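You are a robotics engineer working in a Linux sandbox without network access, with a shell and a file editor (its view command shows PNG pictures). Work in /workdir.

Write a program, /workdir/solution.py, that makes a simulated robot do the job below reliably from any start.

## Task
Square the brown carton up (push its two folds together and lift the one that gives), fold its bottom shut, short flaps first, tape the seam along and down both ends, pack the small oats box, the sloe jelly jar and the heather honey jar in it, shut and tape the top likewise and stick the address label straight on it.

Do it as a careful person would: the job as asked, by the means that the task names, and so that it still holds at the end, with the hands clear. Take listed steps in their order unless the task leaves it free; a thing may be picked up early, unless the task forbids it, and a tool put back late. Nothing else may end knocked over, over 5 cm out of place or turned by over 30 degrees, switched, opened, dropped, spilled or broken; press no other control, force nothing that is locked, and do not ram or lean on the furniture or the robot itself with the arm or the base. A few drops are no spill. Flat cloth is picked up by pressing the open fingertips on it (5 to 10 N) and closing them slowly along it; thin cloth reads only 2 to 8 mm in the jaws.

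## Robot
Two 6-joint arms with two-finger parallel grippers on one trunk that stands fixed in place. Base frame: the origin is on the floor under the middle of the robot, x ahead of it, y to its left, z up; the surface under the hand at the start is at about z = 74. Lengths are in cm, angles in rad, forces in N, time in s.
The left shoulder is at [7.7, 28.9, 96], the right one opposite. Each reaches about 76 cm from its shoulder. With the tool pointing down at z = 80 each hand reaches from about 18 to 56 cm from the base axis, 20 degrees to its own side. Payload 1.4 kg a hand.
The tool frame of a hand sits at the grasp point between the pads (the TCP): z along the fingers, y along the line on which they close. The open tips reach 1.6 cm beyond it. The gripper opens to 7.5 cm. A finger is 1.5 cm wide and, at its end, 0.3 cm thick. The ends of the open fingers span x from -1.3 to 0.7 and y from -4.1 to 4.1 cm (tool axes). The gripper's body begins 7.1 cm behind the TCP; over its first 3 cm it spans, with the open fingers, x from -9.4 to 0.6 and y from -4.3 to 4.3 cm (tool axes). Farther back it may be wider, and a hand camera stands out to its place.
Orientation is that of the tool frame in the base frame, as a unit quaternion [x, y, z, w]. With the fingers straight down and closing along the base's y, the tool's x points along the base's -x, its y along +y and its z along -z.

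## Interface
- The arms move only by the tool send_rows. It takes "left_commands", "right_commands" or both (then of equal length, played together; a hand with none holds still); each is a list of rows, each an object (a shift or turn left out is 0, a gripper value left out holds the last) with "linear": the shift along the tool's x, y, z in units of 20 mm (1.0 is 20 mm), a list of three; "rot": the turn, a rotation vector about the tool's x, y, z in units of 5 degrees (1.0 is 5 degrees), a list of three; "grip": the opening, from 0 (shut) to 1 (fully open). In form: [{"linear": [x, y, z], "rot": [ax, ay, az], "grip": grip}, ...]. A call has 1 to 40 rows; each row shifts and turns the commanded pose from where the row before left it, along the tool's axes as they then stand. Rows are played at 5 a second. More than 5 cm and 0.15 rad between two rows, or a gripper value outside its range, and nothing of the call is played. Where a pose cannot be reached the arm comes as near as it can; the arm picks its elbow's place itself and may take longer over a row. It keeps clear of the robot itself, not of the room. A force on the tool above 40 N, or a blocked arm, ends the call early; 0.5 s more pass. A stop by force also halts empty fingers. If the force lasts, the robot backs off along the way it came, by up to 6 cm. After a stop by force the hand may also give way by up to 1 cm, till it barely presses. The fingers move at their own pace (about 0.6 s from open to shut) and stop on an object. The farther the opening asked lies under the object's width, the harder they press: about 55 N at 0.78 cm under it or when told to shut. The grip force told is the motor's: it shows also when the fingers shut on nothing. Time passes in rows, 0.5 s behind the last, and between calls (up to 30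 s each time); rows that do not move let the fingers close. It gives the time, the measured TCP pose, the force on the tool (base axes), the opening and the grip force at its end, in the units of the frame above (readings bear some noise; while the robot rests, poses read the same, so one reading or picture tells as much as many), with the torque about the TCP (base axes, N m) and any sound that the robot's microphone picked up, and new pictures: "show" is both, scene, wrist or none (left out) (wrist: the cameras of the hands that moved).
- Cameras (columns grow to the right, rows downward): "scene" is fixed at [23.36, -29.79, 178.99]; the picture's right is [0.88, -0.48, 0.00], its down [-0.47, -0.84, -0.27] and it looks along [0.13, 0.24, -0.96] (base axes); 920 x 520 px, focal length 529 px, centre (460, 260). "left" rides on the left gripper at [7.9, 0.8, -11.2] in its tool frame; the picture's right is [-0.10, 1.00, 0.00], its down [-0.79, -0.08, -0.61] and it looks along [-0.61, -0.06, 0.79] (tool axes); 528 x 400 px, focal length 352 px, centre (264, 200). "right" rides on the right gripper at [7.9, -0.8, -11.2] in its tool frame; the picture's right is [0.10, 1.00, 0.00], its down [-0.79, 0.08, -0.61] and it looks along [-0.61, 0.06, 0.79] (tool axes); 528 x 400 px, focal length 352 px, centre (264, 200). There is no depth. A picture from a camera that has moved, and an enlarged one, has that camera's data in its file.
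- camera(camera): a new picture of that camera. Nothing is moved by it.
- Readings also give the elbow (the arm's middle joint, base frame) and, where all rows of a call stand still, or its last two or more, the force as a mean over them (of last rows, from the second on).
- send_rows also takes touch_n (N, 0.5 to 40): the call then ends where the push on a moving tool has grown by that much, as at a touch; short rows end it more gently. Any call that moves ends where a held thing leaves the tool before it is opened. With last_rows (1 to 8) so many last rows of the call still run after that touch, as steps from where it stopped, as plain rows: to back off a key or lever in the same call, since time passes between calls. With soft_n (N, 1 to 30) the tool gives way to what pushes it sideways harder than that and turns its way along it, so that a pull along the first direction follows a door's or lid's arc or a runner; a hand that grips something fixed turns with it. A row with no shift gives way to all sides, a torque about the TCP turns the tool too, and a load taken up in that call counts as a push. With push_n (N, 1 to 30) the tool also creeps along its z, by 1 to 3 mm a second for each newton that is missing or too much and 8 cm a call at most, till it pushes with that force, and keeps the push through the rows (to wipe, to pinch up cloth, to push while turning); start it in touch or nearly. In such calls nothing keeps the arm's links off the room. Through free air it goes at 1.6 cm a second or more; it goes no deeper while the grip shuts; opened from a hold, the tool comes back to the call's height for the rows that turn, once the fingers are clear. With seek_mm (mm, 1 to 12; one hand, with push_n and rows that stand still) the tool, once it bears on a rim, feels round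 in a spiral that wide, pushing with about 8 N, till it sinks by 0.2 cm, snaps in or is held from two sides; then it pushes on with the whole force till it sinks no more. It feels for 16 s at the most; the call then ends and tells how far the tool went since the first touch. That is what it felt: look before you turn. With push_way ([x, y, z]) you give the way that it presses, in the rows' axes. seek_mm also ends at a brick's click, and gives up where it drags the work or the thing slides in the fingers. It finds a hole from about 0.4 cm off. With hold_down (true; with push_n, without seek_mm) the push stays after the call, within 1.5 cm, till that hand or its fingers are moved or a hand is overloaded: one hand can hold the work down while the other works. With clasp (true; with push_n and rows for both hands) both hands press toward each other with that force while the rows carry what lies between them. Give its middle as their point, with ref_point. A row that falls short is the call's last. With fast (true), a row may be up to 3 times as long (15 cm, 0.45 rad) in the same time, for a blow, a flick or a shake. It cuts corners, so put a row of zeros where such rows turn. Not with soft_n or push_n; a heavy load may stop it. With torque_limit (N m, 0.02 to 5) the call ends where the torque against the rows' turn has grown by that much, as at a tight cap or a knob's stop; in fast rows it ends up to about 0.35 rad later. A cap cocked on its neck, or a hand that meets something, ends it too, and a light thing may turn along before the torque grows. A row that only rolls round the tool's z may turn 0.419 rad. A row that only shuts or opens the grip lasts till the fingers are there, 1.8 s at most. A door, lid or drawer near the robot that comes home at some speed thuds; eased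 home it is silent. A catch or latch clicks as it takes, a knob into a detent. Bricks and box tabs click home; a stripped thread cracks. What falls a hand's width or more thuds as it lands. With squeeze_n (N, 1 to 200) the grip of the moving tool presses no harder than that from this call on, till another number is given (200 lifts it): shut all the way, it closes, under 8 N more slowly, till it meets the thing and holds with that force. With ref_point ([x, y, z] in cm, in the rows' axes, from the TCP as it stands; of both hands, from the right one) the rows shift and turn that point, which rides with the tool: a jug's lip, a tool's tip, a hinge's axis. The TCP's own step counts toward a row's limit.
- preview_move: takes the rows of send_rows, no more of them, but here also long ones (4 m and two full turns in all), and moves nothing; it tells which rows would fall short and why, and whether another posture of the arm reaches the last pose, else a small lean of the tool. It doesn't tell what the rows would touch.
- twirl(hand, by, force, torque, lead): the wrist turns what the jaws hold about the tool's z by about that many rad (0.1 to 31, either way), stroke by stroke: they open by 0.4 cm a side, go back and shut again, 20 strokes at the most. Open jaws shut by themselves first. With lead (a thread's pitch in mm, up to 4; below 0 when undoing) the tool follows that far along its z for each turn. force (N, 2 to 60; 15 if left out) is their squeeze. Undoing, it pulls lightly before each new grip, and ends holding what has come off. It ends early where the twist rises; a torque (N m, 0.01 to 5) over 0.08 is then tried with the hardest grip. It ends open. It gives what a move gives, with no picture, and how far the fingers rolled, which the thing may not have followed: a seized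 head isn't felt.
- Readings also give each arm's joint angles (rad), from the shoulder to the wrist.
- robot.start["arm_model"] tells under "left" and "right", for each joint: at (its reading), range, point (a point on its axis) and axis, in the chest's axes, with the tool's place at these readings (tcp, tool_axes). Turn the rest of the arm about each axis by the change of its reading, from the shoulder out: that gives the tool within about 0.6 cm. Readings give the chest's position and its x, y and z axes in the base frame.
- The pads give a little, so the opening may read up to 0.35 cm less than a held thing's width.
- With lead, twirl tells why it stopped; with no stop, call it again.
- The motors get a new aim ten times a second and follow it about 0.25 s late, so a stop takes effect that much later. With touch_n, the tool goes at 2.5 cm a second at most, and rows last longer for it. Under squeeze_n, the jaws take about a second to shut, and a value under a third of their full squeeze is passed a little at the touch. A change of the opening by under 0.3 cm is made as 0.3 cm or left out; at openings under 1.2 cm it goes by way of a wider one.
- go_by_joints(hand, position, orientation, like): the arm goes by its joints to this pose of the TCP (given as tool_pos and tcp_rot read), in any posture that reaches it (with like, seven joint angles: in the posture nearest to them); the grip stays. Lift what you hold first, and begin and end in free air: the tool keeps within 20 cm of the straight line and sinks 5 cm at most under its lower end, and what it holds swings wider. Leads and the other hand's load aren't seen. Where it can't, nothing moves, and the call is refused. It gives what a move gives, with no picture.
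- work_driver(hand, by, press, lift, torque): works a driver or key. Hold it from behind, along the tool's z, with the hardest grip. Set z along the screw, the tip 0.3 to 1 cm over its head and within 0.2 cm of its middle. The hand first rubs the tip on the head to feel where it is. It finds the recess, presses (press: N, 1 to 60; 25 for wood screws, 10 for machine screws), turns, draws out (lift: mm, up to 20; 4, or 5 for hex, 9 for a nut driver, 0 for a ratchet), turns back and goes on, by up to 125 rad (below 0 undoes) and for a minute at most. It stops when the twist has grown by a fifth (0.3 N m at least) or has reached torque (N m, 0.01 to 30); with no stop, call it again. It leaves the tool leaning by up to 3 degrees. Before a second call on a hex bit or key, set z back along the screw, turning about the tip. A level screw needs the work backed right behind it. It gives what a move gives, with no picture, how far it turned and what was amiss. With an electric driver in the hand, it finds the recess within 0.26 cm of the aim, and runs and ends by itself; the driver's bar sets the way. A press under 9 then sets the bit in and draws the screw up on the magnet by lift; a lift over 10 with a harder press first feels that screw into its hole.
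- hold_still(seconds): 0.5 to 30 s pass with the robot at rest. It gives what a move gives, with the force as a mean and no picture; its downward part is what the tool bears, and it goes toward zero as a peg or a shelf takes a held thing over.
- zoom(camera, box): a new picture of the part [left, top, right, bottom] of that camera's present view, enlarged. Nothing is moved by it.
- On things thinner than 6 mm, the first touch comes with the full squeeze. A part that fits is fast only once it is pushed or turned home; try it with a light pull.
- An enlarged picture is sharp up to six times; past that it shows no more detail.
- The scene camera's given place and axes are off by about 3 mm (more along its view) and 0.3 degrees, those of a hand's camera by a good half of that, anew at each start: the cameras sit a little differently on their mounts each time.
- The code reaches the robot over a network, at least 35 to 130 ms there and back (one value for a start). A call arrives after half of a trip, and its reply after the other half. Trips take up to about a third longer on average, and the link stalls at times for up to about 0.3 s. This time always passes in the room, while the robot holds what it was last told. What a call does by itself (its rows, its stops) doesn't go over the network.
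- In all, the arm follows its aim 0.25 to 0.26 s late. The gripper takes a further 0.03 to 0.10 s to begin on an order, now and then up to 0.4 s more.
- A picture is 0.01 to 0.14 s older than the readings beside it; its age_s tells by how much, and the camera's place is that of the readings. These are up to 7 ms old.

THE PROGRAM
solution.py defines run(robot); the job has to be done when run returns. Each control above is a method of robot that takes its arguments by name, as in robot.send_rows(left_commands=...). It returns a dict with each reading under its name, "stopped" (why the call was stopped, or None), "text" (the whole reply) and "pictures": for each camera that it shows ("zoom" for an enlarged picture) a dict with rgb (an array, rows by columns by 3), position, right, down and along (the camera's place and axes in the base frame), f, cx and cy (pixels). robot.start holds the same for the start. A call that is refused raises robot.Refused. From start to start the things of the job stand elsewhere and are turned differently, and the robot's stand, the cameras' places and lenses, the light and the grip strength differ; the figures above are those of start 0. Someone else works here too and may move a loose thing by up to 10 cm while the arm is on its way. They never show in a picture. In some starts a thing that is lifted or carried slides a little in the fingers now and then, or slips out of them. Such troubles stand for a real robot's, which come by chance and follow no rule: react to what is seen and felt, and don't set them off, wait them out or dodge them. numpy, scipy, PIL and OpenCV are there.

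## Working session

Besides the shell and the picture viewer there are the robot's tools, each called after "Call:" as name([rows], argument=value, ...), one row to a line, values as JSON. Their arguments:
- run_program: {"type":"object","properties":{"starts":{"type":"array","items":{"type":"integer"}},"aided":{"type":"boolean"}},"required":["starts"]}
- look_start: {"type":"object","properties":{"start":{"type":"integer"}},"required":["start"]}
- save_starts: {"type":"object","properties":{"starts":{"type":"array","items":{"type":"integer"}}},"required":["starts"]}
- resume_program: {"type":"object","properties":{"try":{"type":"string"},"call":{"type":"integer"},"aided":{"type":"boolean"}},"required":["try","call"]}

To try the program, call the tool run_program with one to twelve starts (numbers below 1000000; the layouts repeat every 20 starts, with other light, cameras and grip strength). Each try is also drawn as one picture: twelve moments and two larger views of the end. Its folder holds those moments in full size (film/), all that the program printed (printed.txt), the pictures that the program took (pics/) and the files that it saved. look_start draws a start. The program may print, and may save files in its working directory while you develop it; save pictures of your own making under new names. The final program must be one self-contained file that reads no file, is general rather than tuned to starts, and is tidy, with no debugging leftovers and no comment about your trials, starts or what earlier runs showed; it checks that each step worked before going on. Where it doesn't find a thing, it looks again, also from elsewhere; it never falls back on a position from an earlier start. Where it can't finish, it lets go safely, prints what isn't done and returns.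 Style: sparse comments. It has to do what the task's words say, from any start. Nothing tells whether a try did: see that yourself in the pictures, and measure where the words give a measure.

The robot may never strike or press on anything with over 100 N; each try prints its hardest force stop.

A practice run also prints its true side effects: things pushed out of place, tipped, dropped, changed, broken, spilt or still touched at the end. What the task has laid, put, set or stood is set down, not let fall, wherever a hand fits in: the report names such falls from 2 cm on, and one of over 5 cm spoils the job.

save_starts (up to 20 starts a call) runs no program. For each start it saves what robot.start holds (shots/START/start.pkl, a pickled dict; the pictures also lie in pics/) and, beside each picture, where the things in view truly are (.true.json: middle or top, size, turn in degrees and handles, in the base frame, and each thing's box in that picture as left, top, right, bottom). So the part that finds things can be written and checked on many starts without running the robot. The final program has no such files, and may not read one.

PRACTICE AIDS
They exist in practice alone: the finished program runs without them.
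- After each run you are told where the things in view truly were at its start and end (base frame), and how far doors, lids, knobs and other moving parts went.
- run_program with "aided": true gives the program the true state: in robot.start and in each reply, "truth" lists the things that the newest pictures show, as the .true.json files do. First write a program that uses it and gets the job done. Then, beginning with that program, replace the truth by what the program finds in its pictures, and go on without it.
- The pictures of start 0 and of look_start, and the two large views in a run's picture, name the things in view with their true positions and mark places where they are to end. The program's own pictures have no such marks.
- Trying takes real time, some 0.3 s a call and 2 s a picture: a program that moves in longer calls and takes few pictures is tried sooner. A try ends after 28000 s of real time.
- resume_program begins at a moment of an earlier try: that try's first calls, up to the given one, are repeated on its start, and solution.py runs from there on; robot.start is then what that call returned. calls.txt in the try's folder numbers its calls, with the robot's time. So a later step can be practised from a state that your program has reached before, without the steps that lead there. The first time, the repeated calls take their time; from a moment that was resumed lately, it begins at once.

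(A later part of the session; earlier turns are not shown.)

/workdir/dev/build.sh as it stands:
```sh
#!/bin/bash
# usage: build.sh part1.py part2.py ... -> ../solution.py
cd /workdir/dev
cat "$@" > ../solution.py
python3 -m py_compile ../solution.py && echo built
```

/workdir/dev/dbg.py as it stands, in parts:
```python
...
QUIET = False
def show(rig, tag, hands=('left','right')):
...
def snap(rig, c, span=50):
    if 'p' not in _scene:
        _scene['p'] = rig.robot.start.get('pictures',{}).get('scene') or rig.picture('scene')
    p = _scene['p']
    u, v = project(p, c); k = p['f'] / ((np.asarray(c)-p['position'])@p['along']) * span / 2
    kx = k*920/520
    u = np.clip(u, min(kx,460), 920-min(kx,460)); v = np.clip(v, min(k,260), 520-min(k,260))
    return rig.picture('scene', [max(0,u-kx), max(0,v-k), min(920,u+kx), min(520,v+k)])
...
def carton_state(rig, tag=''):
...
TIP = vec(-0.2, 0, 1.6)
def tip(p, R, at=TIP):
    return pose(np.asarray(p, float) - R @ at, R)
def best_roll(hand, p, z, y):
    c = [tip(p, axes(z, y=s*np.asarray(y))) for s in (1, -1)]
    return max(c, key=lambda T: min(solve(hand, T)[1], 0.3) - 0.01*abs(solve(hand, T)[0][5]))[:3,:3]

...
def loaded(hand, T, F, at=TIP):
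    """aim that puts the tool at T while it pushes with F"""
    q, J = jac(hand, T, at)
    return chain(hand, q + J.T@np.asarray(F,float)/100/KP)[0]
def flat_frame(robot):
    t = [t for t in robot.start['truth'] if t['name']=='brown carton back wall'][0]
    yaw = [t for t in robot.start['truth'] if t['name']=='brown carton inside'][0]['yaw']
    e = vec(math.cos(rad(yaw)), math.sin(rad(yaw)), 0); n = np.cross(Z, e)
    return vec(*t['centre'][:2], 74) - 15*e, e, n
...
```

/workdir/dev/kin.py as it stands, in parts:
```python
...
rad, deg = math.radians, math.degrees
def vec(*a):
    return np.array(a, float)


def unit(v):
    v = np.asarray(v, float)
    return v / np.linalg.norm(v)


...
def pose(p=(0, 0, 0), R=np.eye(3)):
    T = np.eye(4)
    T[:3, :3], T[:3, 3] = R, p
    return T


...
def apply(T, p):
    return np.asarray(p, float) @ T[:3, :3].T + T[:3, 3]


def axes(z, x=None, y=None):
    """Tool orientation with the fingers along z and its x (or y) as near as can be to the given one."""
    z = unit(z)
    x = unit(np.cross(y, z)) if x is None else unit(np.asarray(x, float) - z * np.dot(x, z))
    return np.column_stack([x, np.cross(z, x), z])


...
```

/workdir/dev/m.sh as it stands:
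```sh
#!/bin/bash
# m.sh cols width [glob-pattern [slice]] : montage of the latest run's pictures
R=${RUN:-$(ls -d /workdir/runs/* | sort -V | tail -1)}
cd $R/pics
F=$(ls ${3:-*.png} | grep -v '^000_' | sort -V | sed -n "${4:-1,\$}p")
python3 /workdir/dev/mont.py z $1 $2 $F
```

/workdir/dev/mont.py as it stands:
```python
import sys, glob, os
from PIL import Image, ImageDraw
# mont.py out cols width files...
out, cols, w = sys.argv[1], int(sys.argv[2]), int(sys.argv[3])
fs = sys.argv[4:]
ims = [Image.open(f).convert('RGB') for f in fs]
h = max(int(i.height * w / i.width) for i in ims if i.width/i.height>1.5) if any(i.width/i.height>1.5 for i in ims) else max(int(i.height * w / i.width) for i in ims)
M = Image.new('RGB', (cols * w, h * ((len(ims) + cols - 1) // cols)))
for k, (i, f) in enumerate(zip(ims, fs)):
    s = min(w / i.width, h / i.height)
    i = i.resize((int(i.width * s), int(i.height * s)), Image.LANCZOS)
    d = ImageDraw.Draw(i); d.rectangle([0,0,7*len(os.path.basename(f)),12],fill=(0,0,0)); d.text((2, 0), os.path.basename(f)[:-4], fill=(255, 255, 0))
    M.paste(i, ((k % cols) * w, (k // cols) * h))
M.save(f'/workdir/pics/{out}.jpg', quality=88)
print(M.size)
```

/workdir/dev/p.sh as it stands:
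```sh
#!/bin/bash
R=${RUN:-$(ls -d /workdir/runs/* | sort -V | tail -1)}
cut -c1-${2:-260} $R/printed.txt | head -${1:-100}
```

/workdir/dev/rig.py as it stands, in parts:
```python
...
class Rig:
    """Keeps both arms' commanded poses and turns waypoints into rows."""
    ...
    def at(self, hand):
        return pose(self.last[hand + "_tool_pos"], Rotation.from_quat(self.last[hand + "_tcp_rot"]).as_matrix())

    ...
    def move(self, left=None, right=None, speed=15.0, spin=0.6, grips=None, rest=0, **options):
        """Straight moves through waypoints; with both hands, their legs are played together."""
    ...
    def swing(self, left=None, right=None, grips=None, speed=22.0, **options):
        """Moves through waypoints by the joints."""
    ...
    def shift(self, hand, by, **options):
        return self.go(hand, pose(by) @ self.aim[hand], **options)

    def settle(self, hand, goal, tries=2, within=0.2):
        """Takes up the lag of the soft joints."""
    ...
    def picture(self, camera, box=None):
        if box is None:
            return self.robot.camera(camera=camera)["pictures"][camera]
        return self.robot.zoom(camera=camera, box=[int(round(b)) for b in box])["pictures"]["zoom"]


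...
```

View /workdir/pics/z.jpg

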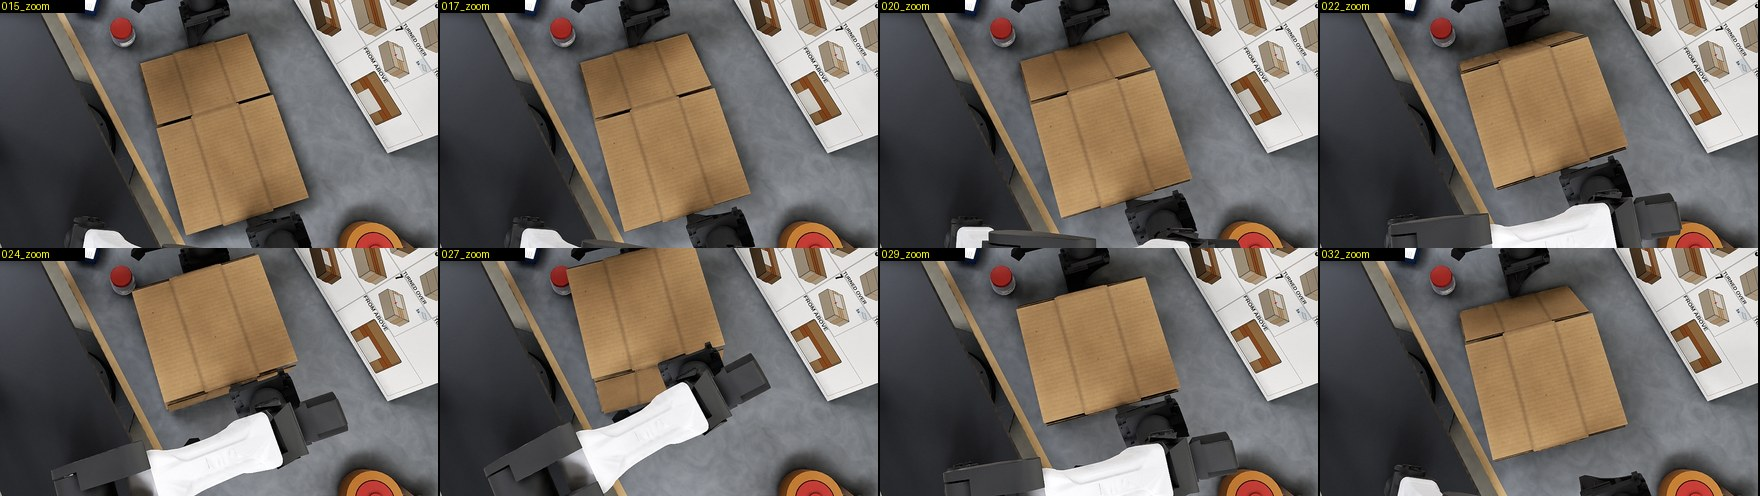

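```bash
cd /workdir/dev && cat > e3.py <<'EOF'

def open_up(rig, c, e, n):
    Lf, Rf = c - 11*e, c + 26*e
    RL = best_roll('left', Lf, -Z*math.cos(rad(40)) + e*math.sin(rad(40)), e)
    tilt, h = 30, 0.65
    RR = axes(-Z*math.cos(rad(tilt)) + unit(-e+0.3*n)*math.sin(rad(tilt)), y=-e)
    rig.swing(left=tip(Lf-1.5*e+8*Z, RL), right=tip(Rf+2*e+6*Z, RR), grips={'left':0,'right':0})
    rig.move(left=[tip(Lf-1.5*e+2*Z, RL),tip(Lf-1.5*e-0.8*Z, RL)], right=[tip(Rf+2*e+2*Z, RR),tip(Rf+2*e-0.8*Z, RR)], speed=8)
    z0 = apply(rig.at('right'),TIP)[2]-74
    G = tip(Rf+2*e+(z0+h)*Z, RR); rig.move(left=tip(Lf+0.3*e-0.6*Z, RL), right=pose(0.7*Z)@G, speed=4); rig.settle('right',G,3,0.1)
    rig.shift('right',-2.5*e, speed=3)
    P = rig.at('right'); PL = rig.at('left')
    ls, rs = [], []
    for a,F,s in ((2,18,0),(6,18,0),(12,16,0),(25,10,0),(45,6,0),(60,5,4),(75,4,8),(90,3,10)):
        d = 15*(e*(math.cos(rad(a))-math.cos(rad(2))) + Z*(math.sin(rad(a))-math.sin(rad(2))))
        dia = unit(22*e + 15*(e*math.cos(rad(a))+Z*math.sin(rad(a))))
        rs.append(loaded('right',pose(d+s*e)@P,-F*dia)); ls.append(loaded('left',pose(s*e)@PL,F*e*0.8-(3 if a<50 else 0)*Z))
    rig.move(left=ls, right=rs, speed=6, spin=0.3)
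    return RL, RR
def state(rig):
    rig.picture('scene'); carton_state(rig)
    T = {t['name']:t for t in rig._truth}
    if QUIET: return vec(40,-26,74), vec(0,-1,0), X, 60
    w = T['brown carton back wall']; yaw = T['brown carton inside']['yaw']; th = 180-w['now']
    e = vec(math.cos(rad(yaw)), math.sin(rad(yaw)), 0); n = np.cross(Z, e)
    return vec(*w['centre'][:2], 74) - 15*e*math.cos(rad(th)), e, n, th
def run(robot):
    rig = Rig(robot)
    c, e, n = flat_frame(robot)
    RL, RR = open_up(rig, c, e, n); show(rig,'open')
    for amax in (90, 135, 155, 172):
        c, e, n, th = state(rig)
        B, A = c+11*e, c-11*e
        arc = lambda a, r=14.6, out=0.3: tip(B + 0.35*Z + r*(e*math.cos(rad(a)) + Z*math.sin(rad(a))) + out*(e*math.sin(rad(a)) - Z*math.cos(rad(a))), RR)
        if amax > 90:
            rig.move(left=[tip(A-2*e+3*Z,RL),tip(A-1*e-0.5*Z,RL),tip(A-0.2*e-0.5*Z,RL)], right=[pose(5*Z)@arc(th,14,3),arc(th,13.5,2),arc(th,13.5,1)], speed=10)
            rig.move(right=[arc(a,13.5) for a in np.linspace(th,112,6)], speed=10)
            rig.move(left=[tip(A-6*e+1*Z,RL),tip(A-14*e+12*Z,RL)], right=[arc(114,13.5)]*2, speed=10); state(rig)
            rig.move(right=[arc(a,13) for a in np.linspace(114,amax,6)], speed=8); show(rig,'max'); state(rig)
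            snap(rig, c+5*Z, 50)
        rig.move(right=[arc(a,13.5) for a in np.linspace(amax,80,6)]+[pose(9*e)@arc(80)], speed=10); print('released from', amax)
        snap(rig, c+5*Z, 50)
    state(rig)
EOF
./build.sh kin.py rig.py dbg.py e3.py; python3 mock.py 0
```

```text
built
released from 90
released from 135
released from 155
released from 172
mock time 61 calls 40
```

Call:
run_program(starts=[0], aided=true)

```text
start 0: the program ran to its end; ended at 62 s after 42 calls; force stops 2, the hardest at 51 N; side effects: parcel right is still touched; picture: runs/010_start0/film.png
truly, at the start (base frame, cm): brown carton middle [39.6, -16.6, 74.2], turned -102.0 degrees; small oats box middle [27.4, 16.5, 75.8], turned 49.0 degrees; brown carton inside top [35.2, -15.6, 81.8], turned -102.0 degrees; sloe jelly jar middle [29.7, 4.3, 77.1], turned 36.0 degrees; heather honey jar middle [37.1, 23.5, 77.1], turned -93.0 degrees; address label middle [51.0, 15.4, 81.5], turned -59.0 degrees; brown carton left bottom flap middle [32.0, -11.3, 74.8], turned to 0.0 degrees (shut 90.0, open 0.0); brown carton front bottom flap middle [30.9, -14.6, 74.2], turned to 0.0 degrees (shut 90.0, open 0.0); brown carton left wall middle [40.3, -13.1, 74.8], turned to 2.0 degrees (shut 90.0, open 0.0); brown carton left top flap middle [48.6, -15.0, 74.8], turned to 0.0 degrees (shut 90.0, open 0.0); brown carton back bottom flap middle [27.7, -29.3, 75.1], turned to 0.0 degrees (shut 90.0, open 0.0); brown carton front top flap middle [48.2, -18.5, 74.2], turned to 0.0 degrees (shut 90.0, open 0.0); label feeder middle [53.2, 16.7, 77.7], turned -59.0 degrees; brown carton back wall middle [36.3, -31.2, 75.1], turned to 178.0 degrees (shut 90.0, open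 0.0); brown carton back top flap middle [45.0, -33.1, 75.1], turned to 0.0 degrees (shut 90.0, open 0.0)
truly, at the end (base frame, cm): brown carton middle [34.2, -0.5, 74.5], turned -105.0 degrees; small oats box middle [25.0, 19.3, 75.8], turned 48.0 degrees; brown carton inside top [29.6, 0.7, 82.0], turned -105.0 degrees; sloe jelly jar middle [32.8, 20.7, 77.1], turned 32.0 degrees; heather honey jar middle [36.5, 25.3, 77.1], turned -94.0 degrees; address label middle [51.0, 15.6, 81.5], turned -60.0 degrees; brown carton right wall middle [32.4, -6.1, 80.1], turned to 135.0 degrees (shut 90.0, open 0.0); brown carton right top flap middle [40.6, -8.4, 80.4], turned to -0.0 degrees (shut 90.0, open 0.0); brown carton right bottom flap middle [24.2, -3.9, 79.7], turned to -0.2 degrees (shut 90.0, open 0.0); brown carton left wall middle [38.3, 15.3, 80.0], turned to 135.0 degrees (shut 90.0, open 0.0); brown carton left bottom flap middle [30.1, 17.5, 79.7], turned to 1.7 degrees (shut 90.0, open 0.0); brown carton back wall middle [36.5, 9.7, 85.6], turned to 45.0 degrees (shut 90.0, open 0.0); brown carton front top flap middle [42.8, -2.9, 75.0], turned to 0.9 degrees (shut 90.0, open 0.0); brown carton front bottom flap middle [25.6, 1.8, 74.3], turned to 2.5 degrees (shut 90.0, open 0.0); brown carton back top flap middle [44.8, 7.5, 87.2], turned to -18.9 degrees (shut 90.0, open 0.0); brown carton back bottom flap middle [27.9, 12.1, 85.2], turned to -0.2 degrees (shut 90.0, open 0.0)
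truly, parts that move: brown carton left bottom flap turns from 90 (shut) to 0 (open) degrees: 0 at the start, 0 to 2.3 on the way, 1.7 at the end; brown carton front bottom flap turns from 90 (shut) to 0 (open) degrees: 0 at the start, 0 to 2.6 on the way, 2.5 at the end; brown carton left wall turns from 90 (shut) to 0 (open) degrees: 2 at the start, 2 to 135 on the way, 135 at the end; brown carton left top flap turns from 90 (shut) to 0 (open) degrees: 0 at the start, 0 to 13.8 on the way, 10.2 at the end; brown carton back bottom flap turns from 90 (shut) to 0 (open) degrees: 0 at the start, -0.2 to 0.1 on the way, -0.2 at the end; brown carton front top flap turns from 90 (shut) to 0 (open) degrees: 0 at the start, 0 to 1.2 on the way, 0.9 at the end; brown carton back wall turns from 90 (shut) to 0 (open) degrees: 178 at the start, 45 to 178 on the way, 45 at the end; brown carton back top flap turns from 90 (shut) to 0 (open) degrees: 0 at the start, -18.9 to 0.1 on the way, -18.9 at the end
[16.1] open | l [ 40.8 -12.8  75.8] e[ 1.3  2.5 -0.4] r4.8 F[-1  7  1] w0.00 | r [ 34.9 -38.   90.7] e[ 0.2 -1.2  0.3] r2.5 F[ 0 -5  7] w0.00
   truth:  front[38.2, -24.7, 74.3] yaw-103.0 tilt1 lw=82.9 rw=82.9 lBf=0.0 lTf=0.0 kw=97.1 rBf=-0.0 rTf=-0.0 kBf=0.0 fBf=0.1 kTf=0.0
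released from 90
   truth:  front[37.3, -26.5, 74.5] yaw-102.0 tilt2 lw=29.1 kw=150.9 lBf=0.0 lTf=0.0 kBf=0.0 kTf=0.0 fBf=0.1 fTf=0.0 gun[47.3, -58.9, 76.9] yaw-5.0 tilt0
   truth:  front[39.4, -15.0, 74.2] yaw-99.0 tilt0 lw=61.0 rw=61.0 rBf=-0.0 lTf=1.3 lBf=0.1 kw=119.0 rTf=-0.0 kBf=0.1 kTf=0.1 fTf=1.2
[29.0] max | l [42.2 -1.  86.1] e[-0.4  0.1 -1.1] r1.5 F[-1 -1 -1] w0.00 | r [ 36.8 -29.8  85.5] e[ 0.5 -0.4  0.4] r1.7 F[ 0 -2  2] w0.00
   truth:  front[40.1, -10.8, 74.2] yaw-97.0 tilt0 lw=57.7 lTf=1.3 rBf=-0.0 lBf=0.6 rTf=-0.0 kw=122.3 kBf=0.1 kTf=0.1 fTf=1.2 fBf=1.2
released from 135
   truth:  front[39.9, -10.8, 74.2] yaw-98.0 tilt0 lw=43.8 lTf=1.2 lBf=1.0 fTf=1.1 fBf=1.2 kw=136.2 kTf=0.1 kBf=0.1 gun[47.3, -58.9, 76.9] yaw-5.0 tilt0
   truth:  front[38.1, -4.8, 74.2] yaw-86.0 tilt0 rw=84.2 lTf=1.2 rBf=-0.0 rTf=-0.0 lw=84.2 kw=95.8 kBf=0.1 kTf=-1.0 lBf=1.7
[44.9] max | l [43.1 14.8 86.6] e[-0.3 -0.3 -0.6] r1.6 F[ 0  0 -2] w0.00 | r [ 39.7 -12.4  82.4] e[ 0.2 -1.6  0.9] r2.6 F[-3 -7 10] w0.00
   truth:  front[37.3, -0.3, 74.2] yaw-88.0 tilt0 rw=87.1 rTf=-0.0 lTf=13.8 lw=87.1 rBf=-0.0 kw=92.9 kTf=-1.0 lBf=1.5 fTf=0.9
released from 155
   truth:  front[36.8, -0.3, 74.2] yaw-90.0 tilt0 lTf=1.3 lw=48.5 lBf=1.5 fTf=0.9 rw=48.5 rBf=-0.0 rTf=-0.0 kw=131.5 fBf=1.1
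   truth:  front[35.4, -2.8, 74.4] yaw-97.0 tilt1 rw=120.5 rTf=-0.0 rBf=-0.0 kw=59.5 lw=120.5 lBf=1.5 kTf=-3.3 kBf=0.1 fTf=0.9 fBf=1.1
[60.0] max | l [36.6 25.6 86.7] e[-0.2 -0.2 -0.6] r1.2 F[0 0 0] w0.00 | r [34.  -4.1 85.6] e[-2.2 -0.2 -0.2] r7.7 F[-2 -1  6] w0.00 STOP stopped in row 10 (right hand): the force on the tool passed its limit at 45 N (the readings are from after th // stops so far: 1, the hardest at 45 N
   truth:  front[35.0, -1.2, 74.7] yaw-105.0 tilt3 rw=135.0 rTf=-0.0 rBf=-0.0 lBf=1.2 lw=135.0 kw=45.0 fTf=0.9 fBf=2.5 kTf=-16.5 kBf=-0.2
released from 172
   truth:  front[34.2, -0.5, 74.5] yaw-105.0 tilt3 rw=135.0 rTf=-0.0 rBf=-0.2 lw=135.0 lBf=1.7 kw=45.0 fTf=0.9 fBf=2.5 kTf=-18.9 kBf=-0.2
```

```bash
cd /workdir/dev; ./p.sh 40 100 | grep -v '^\['; ./m.sh 4 440 '*zoom.png'
```

```text
   truth:  front[38.2, -24.7, 74.3] yaw-103.0 tilt1 lw=82.9 rw=82.9 lBf=0.0 lTf=0.0 kw=97.1 rBf=-0.0
released from 90
   truth:  front[37.3, -26.5, 74.5] yaw-102.0 tilt2 lw=29.1 kw=150.9 lBf=0.0 lTf=0.0 kBf=0.0 kTf=0.0
   truth:  front[39.4, -15.0, 74.2] yaw-99.0 tilt0 lw=61.0 rw=61.0 rBf=-0.0 lTf=1.3 lBf=0.1 kw=119.0
   truth:  front[40.1, -10.8, 74.2] yaw-97.0 tilt0 lw=57.7 lTf=1.3 rBf=-0.0 lBf=0.6 rTf=-0.0 kw=122.
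released from 135
   truth:  front[39.9, -10.8, 74.2] yaw-98.0 tilt0 lw=43.8 lTf=1.2 lBf=1.0 fTf=1.1 fBf=1.2 kw=136.2 
   truth:  front[38.1, -4.8, 74.2] yaw-86.0 tilt0 rw=84.2 lTf=1.2 rBf=-0.0 rTf=-0.0 lw=84.2 kw=95.8 
   truth:  front[37.3, -0.3, 74.2] yaw-88.0 tilt0 rw=87.1 rTf=-0.0 lTf=13.8 lw=87.1 rBf=-0.0 kw=92.9
released from 155
   truth:  front[36.8, -0.3, 74.2] yaw-90.0 tilt0 lTf=1.3 lw=48.5 lBf=1.5 fTf=0.9 rw=48.5 rBf=-0.0 r
   truth:  front[35.4, -2.8, 74.4] yaw-97.0 tilt1 rw=120.5 rTf=-0.0 rBf=-0.0 kw=59.5 lw=120.5 lBf=1.
   truth:  front[35.0, -1.2, 74.7] yaw-105.0 tilt3 rw=135.0 rTf=-0.0 rBf=-0.0 lBf=1.2 lw=135.0 kw=45
released from 172
   truth:  front[34.2, -0.5, 74.5] yaw-105.0 tilt3 rw=135.0 rTf=-0.0 rBf=-0.2 lw=135.0 lBf=1.7 kw=45
(1760, 496)
```

View /workdir/pics/z.jpg

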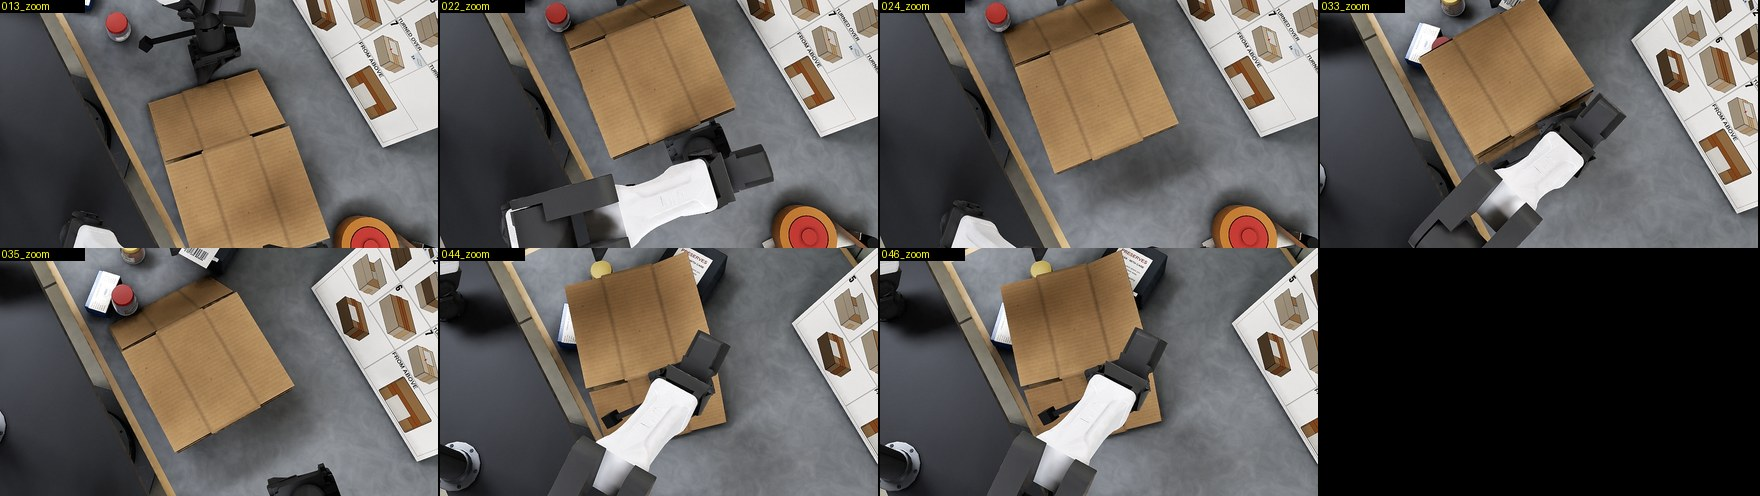

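```bash
cd /workdir/dev; ls -la; cat kin.py rig.py dbg.py
```

```text
total 64
drwxr-xr-x 2 agent agent 4096 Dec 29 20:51 .
drwxr-xr-x 8 agent agent 4096 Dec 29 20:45 ..
-rwxr-xr-x 1 agent agent  163 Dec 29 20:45 build.sh
-rw-r--r-- 1 agent agent 5186 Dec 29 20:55 dbg.py
-rw-r--r-- 1 agent agent 2351 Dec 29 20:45 e1.py
-rw-r--r-- 1 agent agent  580 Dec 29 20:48 e2.py
-rw-r--r-- 1 agent agent 2672 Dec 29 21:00 e3.py
-rw-r--r-- 1 agent agent 3464 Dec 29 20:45 kin.py
-rwxr-xr-x 1 agent agent  269 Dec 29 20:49 m.sh
-rw-r--r-- 1 agent agent 2601 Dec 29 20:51 mock.py
-rw-r--r-- 1 agent agent  869 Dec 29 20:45 mont.py
-rwxr-xr-x 1 agent agent  118 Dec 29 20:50 p.sh
-rw-r--r-- 1 agent agent 5750 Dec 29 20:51 rig.py
-rw-r--r-- 1 agent agent 1443 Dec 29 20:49 tools.py
import math
import numpy as np
import cv2
from scipy.spatial.transform import Rotation

TABLE = 74.0
X, Y, Z = np.eye(3)
rad, deg = math.radians, math.degrees


def vec(*a):
    return np.array(a, float)


def unit(v):
    v = np.asarray(v, float)
    return v / np.linalg.norm(v)


def wrap(a, period=2 * math.pi):
    return (a + period / 2) % period - period / 2


def turn(axis, angle):
    return Rotation.from_rotvec(unit(axis) * angle).as_matrix()


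def rotvec(R):
    return Rotation.from_matrix(R).as_rotvec()


def pose(p=(0, 0, 0), R=np.eye(3)):
    T = np.eye(4)
    T[:3, :3], T[:3, 3] = R, p
    return T


def inv(T):
    return pose(-T[:3, :3].T @ T[:3, 3], T[:3, :3].T)


def apply(T, p):
    return np.asarray(p, float) @ T[:3, :3].T + T[:3, 3]


def axes(z, x=None, y=None):
    """Tool orientation with the fingers along z and its x (or y) as near as can be to the given one."""
    z = unit(z)
    x = unit(np.cross(y, z)) if x is None else unit(np.asarray(x, float) - z * np.dot(x, z))
    return np.column_stack([x, np.cross(z, x), z])


def blend(A, B, s):
    R = A[:3, :3] @ Rotation.from_rotvec(s * rotvec(A[:3, :3].T @ B[:3, :3])).as_matrix()
    return pose(A[:3, 3] + s * (B[:3, 3] - A[:3, 3]), R)


def gap(A, B):
    return np.linalg.norm(A[:3, 3] - B[:3, 3]), np.linalg.norm(rotvec(A[:3, :3].T @ B[:3, :3]))


# ---------------------------------------------------------------- arm kinematics

UPPER, FORE, BEND, LINK, HAND, OFFSET = 26.4, 25.22, 0.2402, 7.39, 16.68, 4.4
LOW = vec(-2.58, -1.535, 0.035, -1.535, 0.035, -2.059)
HIGH = vec(3.02, 2.059, 3.054, 1.535, 3.106, 2.059)
SIDE = {"left": 1.0, "right": -1.0}


def chain(hand, q):
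    """Tool pose and the shoulder, elbow, wrist and hand-joint places for joint angles q."""
    s = SIDE[hand]
    out = vec(math.cos(q[0]), -s * math.sin(q[0]), 0)
    side = np.cross(Z, out)
    lean = lambda a: math.sin(a) * out + math.cos(a) * Z
    shoulder = vec(6, 30 * s, 96) + 2 * out
    elbow = shoulder + UPPER * lean(q[1])
    wrist = elbow + FORE * lean(q[1] + q[2] - BEND)
    d = lean(q[1] + q[2] + q[3])
    joint = wrist + LINK * d
    x0 = np.cross(side, d)
    z = math.sin(q[4]) * d - s * math.cos(q[4]) * side
    x = math.cos(q[5]) * x0 - s * math.sin(q[5]) * np.cross(z, x0)
    return pose(joint + HAND * z + OFFSET * x, np.column_stack([x, np.cross(z, x), z])), (shoulder, elbow, wrist, joint)


def solve(hand, T):
    """Joint angles for a tool pose and the least room to any limit (below 0: out of reach)."""
    s = SIDE[hand]
    x, z = T[:3, 0], T[:3, 2]
    joint = T[:3, 3] - OFFSET * x - HAND * z - vec(6, 30 * s, 96)
    a = math.atan2(joint[1], joint[0])
    out = vec(math.cos(a), math.sin(a), 0)
    side = vec(-out[1], out[0], 0)
    pitch = wrap(math.atan2(z @ out, z[2]) - 2.4) + 2.4
    d = math.sin(pitch) * out + math.cos(pitch) * Z
    r, h = joint @ out - 2 - LINK * math.sin(pitch), joint[2] - LINK * math.cos(pitch)
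    reach = math.hypot(r, h)
    inner = math.acos(max(-1, min(1, (reach ** 2 - UPPER ** 2 - FORE ** 2) / (2 * UPPER * FORE))))
    q1 = wrap(math.atan2(r, h) - 1) + 1 - math.atan2(FORE * math.sin(inner), UPPER + FORE * math.cos(inner))
    x0 = np.cross(side, d)
    q = vec(-s * a, q1, inner + BEND, pitch - q1 - inner - BEND, math.atan2(z @ d, -s * (z @ side)),
            math.atan2(-s * (x @ np.cross(z, x0)), x @ x0))
    room = min((q - LOW).min(), (HIGH - q).min(), (UPPER + FORE - 0.5 - reach) / 10)
    return q, room


# ---------------------------------------------------------------- motion

DOWN = axes(-Z, x=-X)
OPENING = 7.5


class Failed(Exception):
    pass


class Rig:
    """Keeps both arms' commanded poses and turns waypoints into rows."""

    def __init__(self, robot):
        self.robot, self.last = robot, robot.start
        self.aim = {h: self.at(h) for h in SIDE}
        self.opening = {h: None for h in SIDE}

    def at(self, hand):
        return pose(self.last[hand + "_tool_pos"], Rotation.from_quat(self.last[hand + "_tcp_rot"]).as_matrix())

    def force(self, hand):
        return vec(*self.last[hand + "_contact_force"])

    def width(self, hand):
        return self.last[hand + "_width"]

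    def play(self, paths, grips=None, **options):
        """Plays one pose a row for each hand. Gives the reason of a stop, or None."""
        n = max(len(p) for p in paths.values())
        paths = {h: [self.aim[h]] + list(p) + [p[-1]] * (n - len(p)) for h, p in paths.items()}
        for first in range(0, n, 40):
            call = {}
            for h, path in paths.items():
                rows = []
                for i in range(first, min(first + 40, n)):
                    step = inv(path[i]) @ path[i + 1]
                    row = {"linear": (step[:3, 3] / 2).tolist(), "rot": (rotvec(step[:3, :3]) / rad(5)).tolist()}
                    if grips and grips.get(h) is not None:
                        g = grips[h][min(i, len(grips[h]) - 1)] if np.ndim(grips[h]) else grips[h]
                        row["grip"] = float(np.clip(g / OPENING, 0, 1))
                    rows.append(row)
                call[h + "_commands"] = rows
            self.last = self.robot.send_rows(**call, **options)
            stop = self.last["stopped"] or ("out of reach" if "out of reach" in self.last["text"] else None)
            for h, path in paths.items():
                part = path[first:first + 41]
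                self.aim[h] = self.nearest(h, part) if stop else part[-1]
            if stop:
                return stop
        return None

    def nearest(self, hand, path):
        here = self.at(hand)
        fine = [blend(a, b, s) for a, b in zip(path, path[1:]) for s in np.linspace(0, 1, 11)]
        return min(fine, key=lambda T: gap(T, here)[0] + 5 * gap(T, here)[1])

    def move(self, left=None, right=None, speed=15.0, spin=0.6, grips=None, rest=0, **options):
        """Straight moves through waypoints; with both hands, their legs are played together."""
        ways = {h: [w] if np.ndim(w) == 2 else list(w) for h, w in (("left", left), ("right", right)) if w is not None}
        legs = max(len(w) for w in ways.values())
        paths, at = {h: [] for h in ways}, dict(self.aim)
        for k in range(legs):
            to = {h: w[min(k, len(w) - 1)] for h, w in ways.items()}
            n = max(max(gap(at[h], to[h])[0] / min(speed / 5, 4.9), gap(at[h], to[h])[1] / min(spin / 5, 0.147)) for h in ways)
            n = max(1, math.ceil(n - 1e-6))
            for h in ways:
                paths[h] += [blend(at[h], to[h], (i + 1) / n) for i in range(n)]
            at.update(to)
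        for h in paths:
            paths[h] += [paths[h][-1]] * rest
        return self.play(paths, grips, **options)

    def go(self, hand, way, grip=None, **options):
        return self.move(**{hand: way}, grips={hand: grip}, **options)

    def swing(self, left=None, right=None, grips=None, speed=22.0, **options):
        """Moves through waypoints by the joints."""
        ways = {}
        for h, w in (("left", left), ("right", right)):
            if w is not None:
                qs = [np.clip(solve(h, T)[0], LOW, HIGH) for T in [self.aim[h]] + ([w] if np.ndim(w) == 2 else list(w))]
                fine = [chain(h, a + (b - a) * s)[0] for a, b in zip(qs, qs[1:]) for s in np.linspace(0, 1, 101)]
                path, at = [], self.aim[h]
                for T, after in zip(fine, fine[1:]):
                    d, a = gap(at, after)
                    if d > speed / 5 or a > 0.14:
                        path.append(T)
                        at = T
                ways[h] = path + [fine[-1]]
        return self.play(ways, grips, **options)

    def jaws(self, hand, opening, **options):
        return self.play({hand: [self.aim[hand]] * 2}, {hand: opening}, **options)

    def shift(self, hand, by, **options):
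        return self.go(hand, pose(by) @ self.aim[hand], **options)

    def settle(self, hand, goal, tries=2, within=0.2):
        """Takes up the lag of the soft joints."""
        for _ in range(tries):
            here = self.at(hand)
            d, a = gap(here, goal)
            if d < within and a < 0.02:
                break
            aim = self.aim[hand]
            self.go(hand, pose(aim[:3, 3] + goal[:3, 3] - here[:3, 3], goal[:3, :3] @ here[:3, :3].T @ aim[:3, :3]))

    def picture(self, camera, box=None):
        if box is None:
            return self.robot.camera(camera=camera)["pictures"][camera]
        return self.robot.zoom(camera=camera, box=[int(round(b)) for b in box])["pictures"]["zoom"]


def project(pic, p):
    d = np.asarray(p, float) - pic["position"]
    depth = d @ pic["along"]
    return np.stack([pic["cx"] + pic["f"] * (d @ pic["right"]) / depth, pic["cy"] + pic["f"] * (d @ pic["down"]) / depth], -1)


def ray(pic, uv):
    uv = np.asarray(uv, float)
    return (pic["along"] + (uv[..., :1] - pic["cx"]) / pic["f"] * pic["right"] + (uv[..., 1:] - pic["cy"]) / pic["f"] * pic["down"])


def on_level(pic, uv, z):
    d = ray(pic, uv)
    return pic["position"] + d * (z - pic["position"][2]) / d[..., 2:]


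def mount(hand):
    s = SIDE[hand]
    return vec(7.9, 0.8 * s, -11.2), axes(vec(-0.61, -0.06 * s, 0.79), x=vec(-0.10 * s, 1, 0))


import pickle, os
np.set_printoptions(precision=2, suppress=True, linewidth=160)
QUIET = False
def show(rig, tag, hands=('left','right')):
    if QUIET: return
    s = f"[{rig.last['time']:.1f}] {tag}"
    for h in hands:
        T, C = rig.at(h), rig.aim[h]
        s += f" | {h[0]} {np.round(T[:3,3],1)} e{np.round(T[:3,3]-C[:3,3],1)} r{deg(gap(T,C)[1]):.1f} F{np.round(rig.force(h)).astype(int)} w{rig.width(h):.2f}"
    if rig.last['stopped']: s += ' STOP ' + rig.last['stopped'][:110]
    t = rig.last['text']
    for line in t.split('\n'):
        if not (line.startswith(('time','left_','right_','chest','left joints','right joints','stopped'))): s += ' // ' + line[:200]
    print(s)
_scene = {}
def snap(rig, c, span=50):
    if 'p' not in _scene:
        _scene['p'] = rig.robot.start.get('pictures',{}).get('scene') or rig.picture('scene')
    p = _scene['p']
    u, v = project(p, c); k = p['f'] / ((np.asarray(c)-p['position'])@p['along']) * span / 2
    kx = k*920/520
    u = np.clip(u, min(kx,460), 920-min(kx,460)); v = np.clip(v, min(k,260), 520-min(k,260))
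    return rig.picture('scene', [max(0,u-kx), max(0,v-k), min(920,u+kx), min(520,v+k)])
def truth(rig, name, fresh=None):
    src = fresh if fresh is not None else rig.last
    for t in src.get('truth') or []:
        if t['name'] == name: return t
def carton_state(rig, tag=''):
    if QUIET: return
    T = rig.robot.zoom(camera='scene', box=[0,0,920,520]).get('truth') if False else rig._truth
    s = tag
    for t in T:
        n = t['name']
        if n == 'brown carton': s += f" front{t['centre']} yaw{t['yaw']} tilt{t['tilt']}"
        elif n.startswith('brown carton') and 'now' in t: s += ' ' + ''.join(w[0] if w not in('bottom','top','back') else {'bottom':'B','top':'T','back':'k'}[w] for w in n.split()[2:]) + f"={t['now']:.1f}"
        elif n == 'red tape gun': s += f" gun{t['centre']} yaw{t['yaw']} tilt{t['tilt']}"
    print('   truth:', s)
LOG = []
def _pic(self, camera, box=None):
    r = self.robot.camera(camera=camera) if box is None else self.robot.zoom(camera=camera, box=[int(round(b)) for b in box])
    self._truth = r.get('truth') or []
    LOG.append({'cam':camera,'truth':self._truth,'left':self.at('left'),'right':self.at('right'),'aim':dict(self.aim),'last':{k:v for k,v in self.last.items() if k!='pictures'}})
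    if not QUIET: pickle.dump(LOG, open('log.pkl','wb'))
    return r['pictures'][camera if box is None else 'zoom']
Rig.picture = _pic
def view_pose(hand, target, dirs, dists=(24,28,20,32), row=90):
    """best reachable tool pose whose camera sees target at the given row, looking along one of dirs"""
    p, Rm = mount(hand)
    best = None
    for d in dirs:
        d = unit(d)
        for dist in dists:
            for roll in np.arange(0, 360, 15):
                x0 = np.cross(d, Z) if abs(d[2]) < 0.99 else Y
                Rc = axes(d, x=turn(d, rad(roll)) @ x0) @ turn(X, -math.atan((200-row)/352))
                R = Rc @ Rm.T
                T = pose(np.asarray(target) - d*dist - R @ p, R)
                q, room = solve(hand, T)
                low = min(apply(T, vec(a,b,c))[2] for a,b,c in [(0,4,2),(0,-4,2),(-9.4,4.5,-7),(-9.4,-4.5,-7),(9,0,-11)])
                sc = min(room,0.3) - 0.02*abs(q[5]) - 0.002*abs(dist-dists[0]) - max(0, 78-low)
                if best is None or sc > best[0]: best = (sc, T)
    if best[0] < -0.04: print('  ! view pose poor', best[0])
    return best[1]
TIP = vec(-0.2, 0, 1.6)
def tip(p, R, at=TIP):
    return pose(np.asarray(p, float) - R @ at, R)
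def best_roll(hand, p, z, y):
    c = [tip(p, axes(z, y=s*np.asarray(y))) for s in (1, -1)]
    return max(c, key=lambda T: min(solve(hand, T)[1], 0.3) - 0.01*abs(solve(hand, T)[0][5]))[:3,:3]

def choose(hand, points, z, y=None, x=None, cone=25, at=TIP):
    """orientation near the wanted one that keeps room at all points"""
    best = None
    for R0 in ([axes(z, y=s*np.asarray(y)) for s in (1,-1)] if y is not None else [axes(z, x=x)]):
        for a in np.linspace(-cone, cone, 7):
            for b in np.linspace(-cone, cone, 7):
                for c in (-cone, 0, cone):
                    rv = np.radians([a,b,c]); R = R0 @ Rotation.from_rotvec(rv).as_matrix()
                    sc = min(0.2, min(solve(hand, tip(p, R, at))[1] for p in points))*5 - np.linalg.norm(rv)
                    if best is None or sc > best[0]: best = (sc, R)
    return best[1]

KP = vec(80,80,80,10,10,10)
def jac(hand, T, at):
    q = solve(hand, T)[0]; p = apply(chain(hand,q)[0], at)
    return q, np.column_stack([(apply(chain(hand, q+1e-4*d)[0], at)-p)/1e-4 for d in np.eye(6)])
def loaded(hand, T, F, at=TIP):
    """aim that puts the tool at T while it pushes with F"""
    q, J = jac(hand, T, at)
    return chain(hand, q + J.T@np.asarray(F,float)/100/KP)[0]
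def flat_frame(robot):
    t = [t for t in robot.start['truth'] if t['name']=='brown carton back wall'][0]
    yaw = [t for t in robot.start['truth'] if t['name']=='brown carton inside'][0]['yaw']
    e = vec(math.cos(rad(yaw)), math.sin(rad(yaw)), 0); n = np.cross(Z, e)
    return vec(*t['centre'][:2], 74) - 15*e, e, n
def peek(rig, tag=''):
    rig.picture('scene'); carton_state(rig, tag)
```

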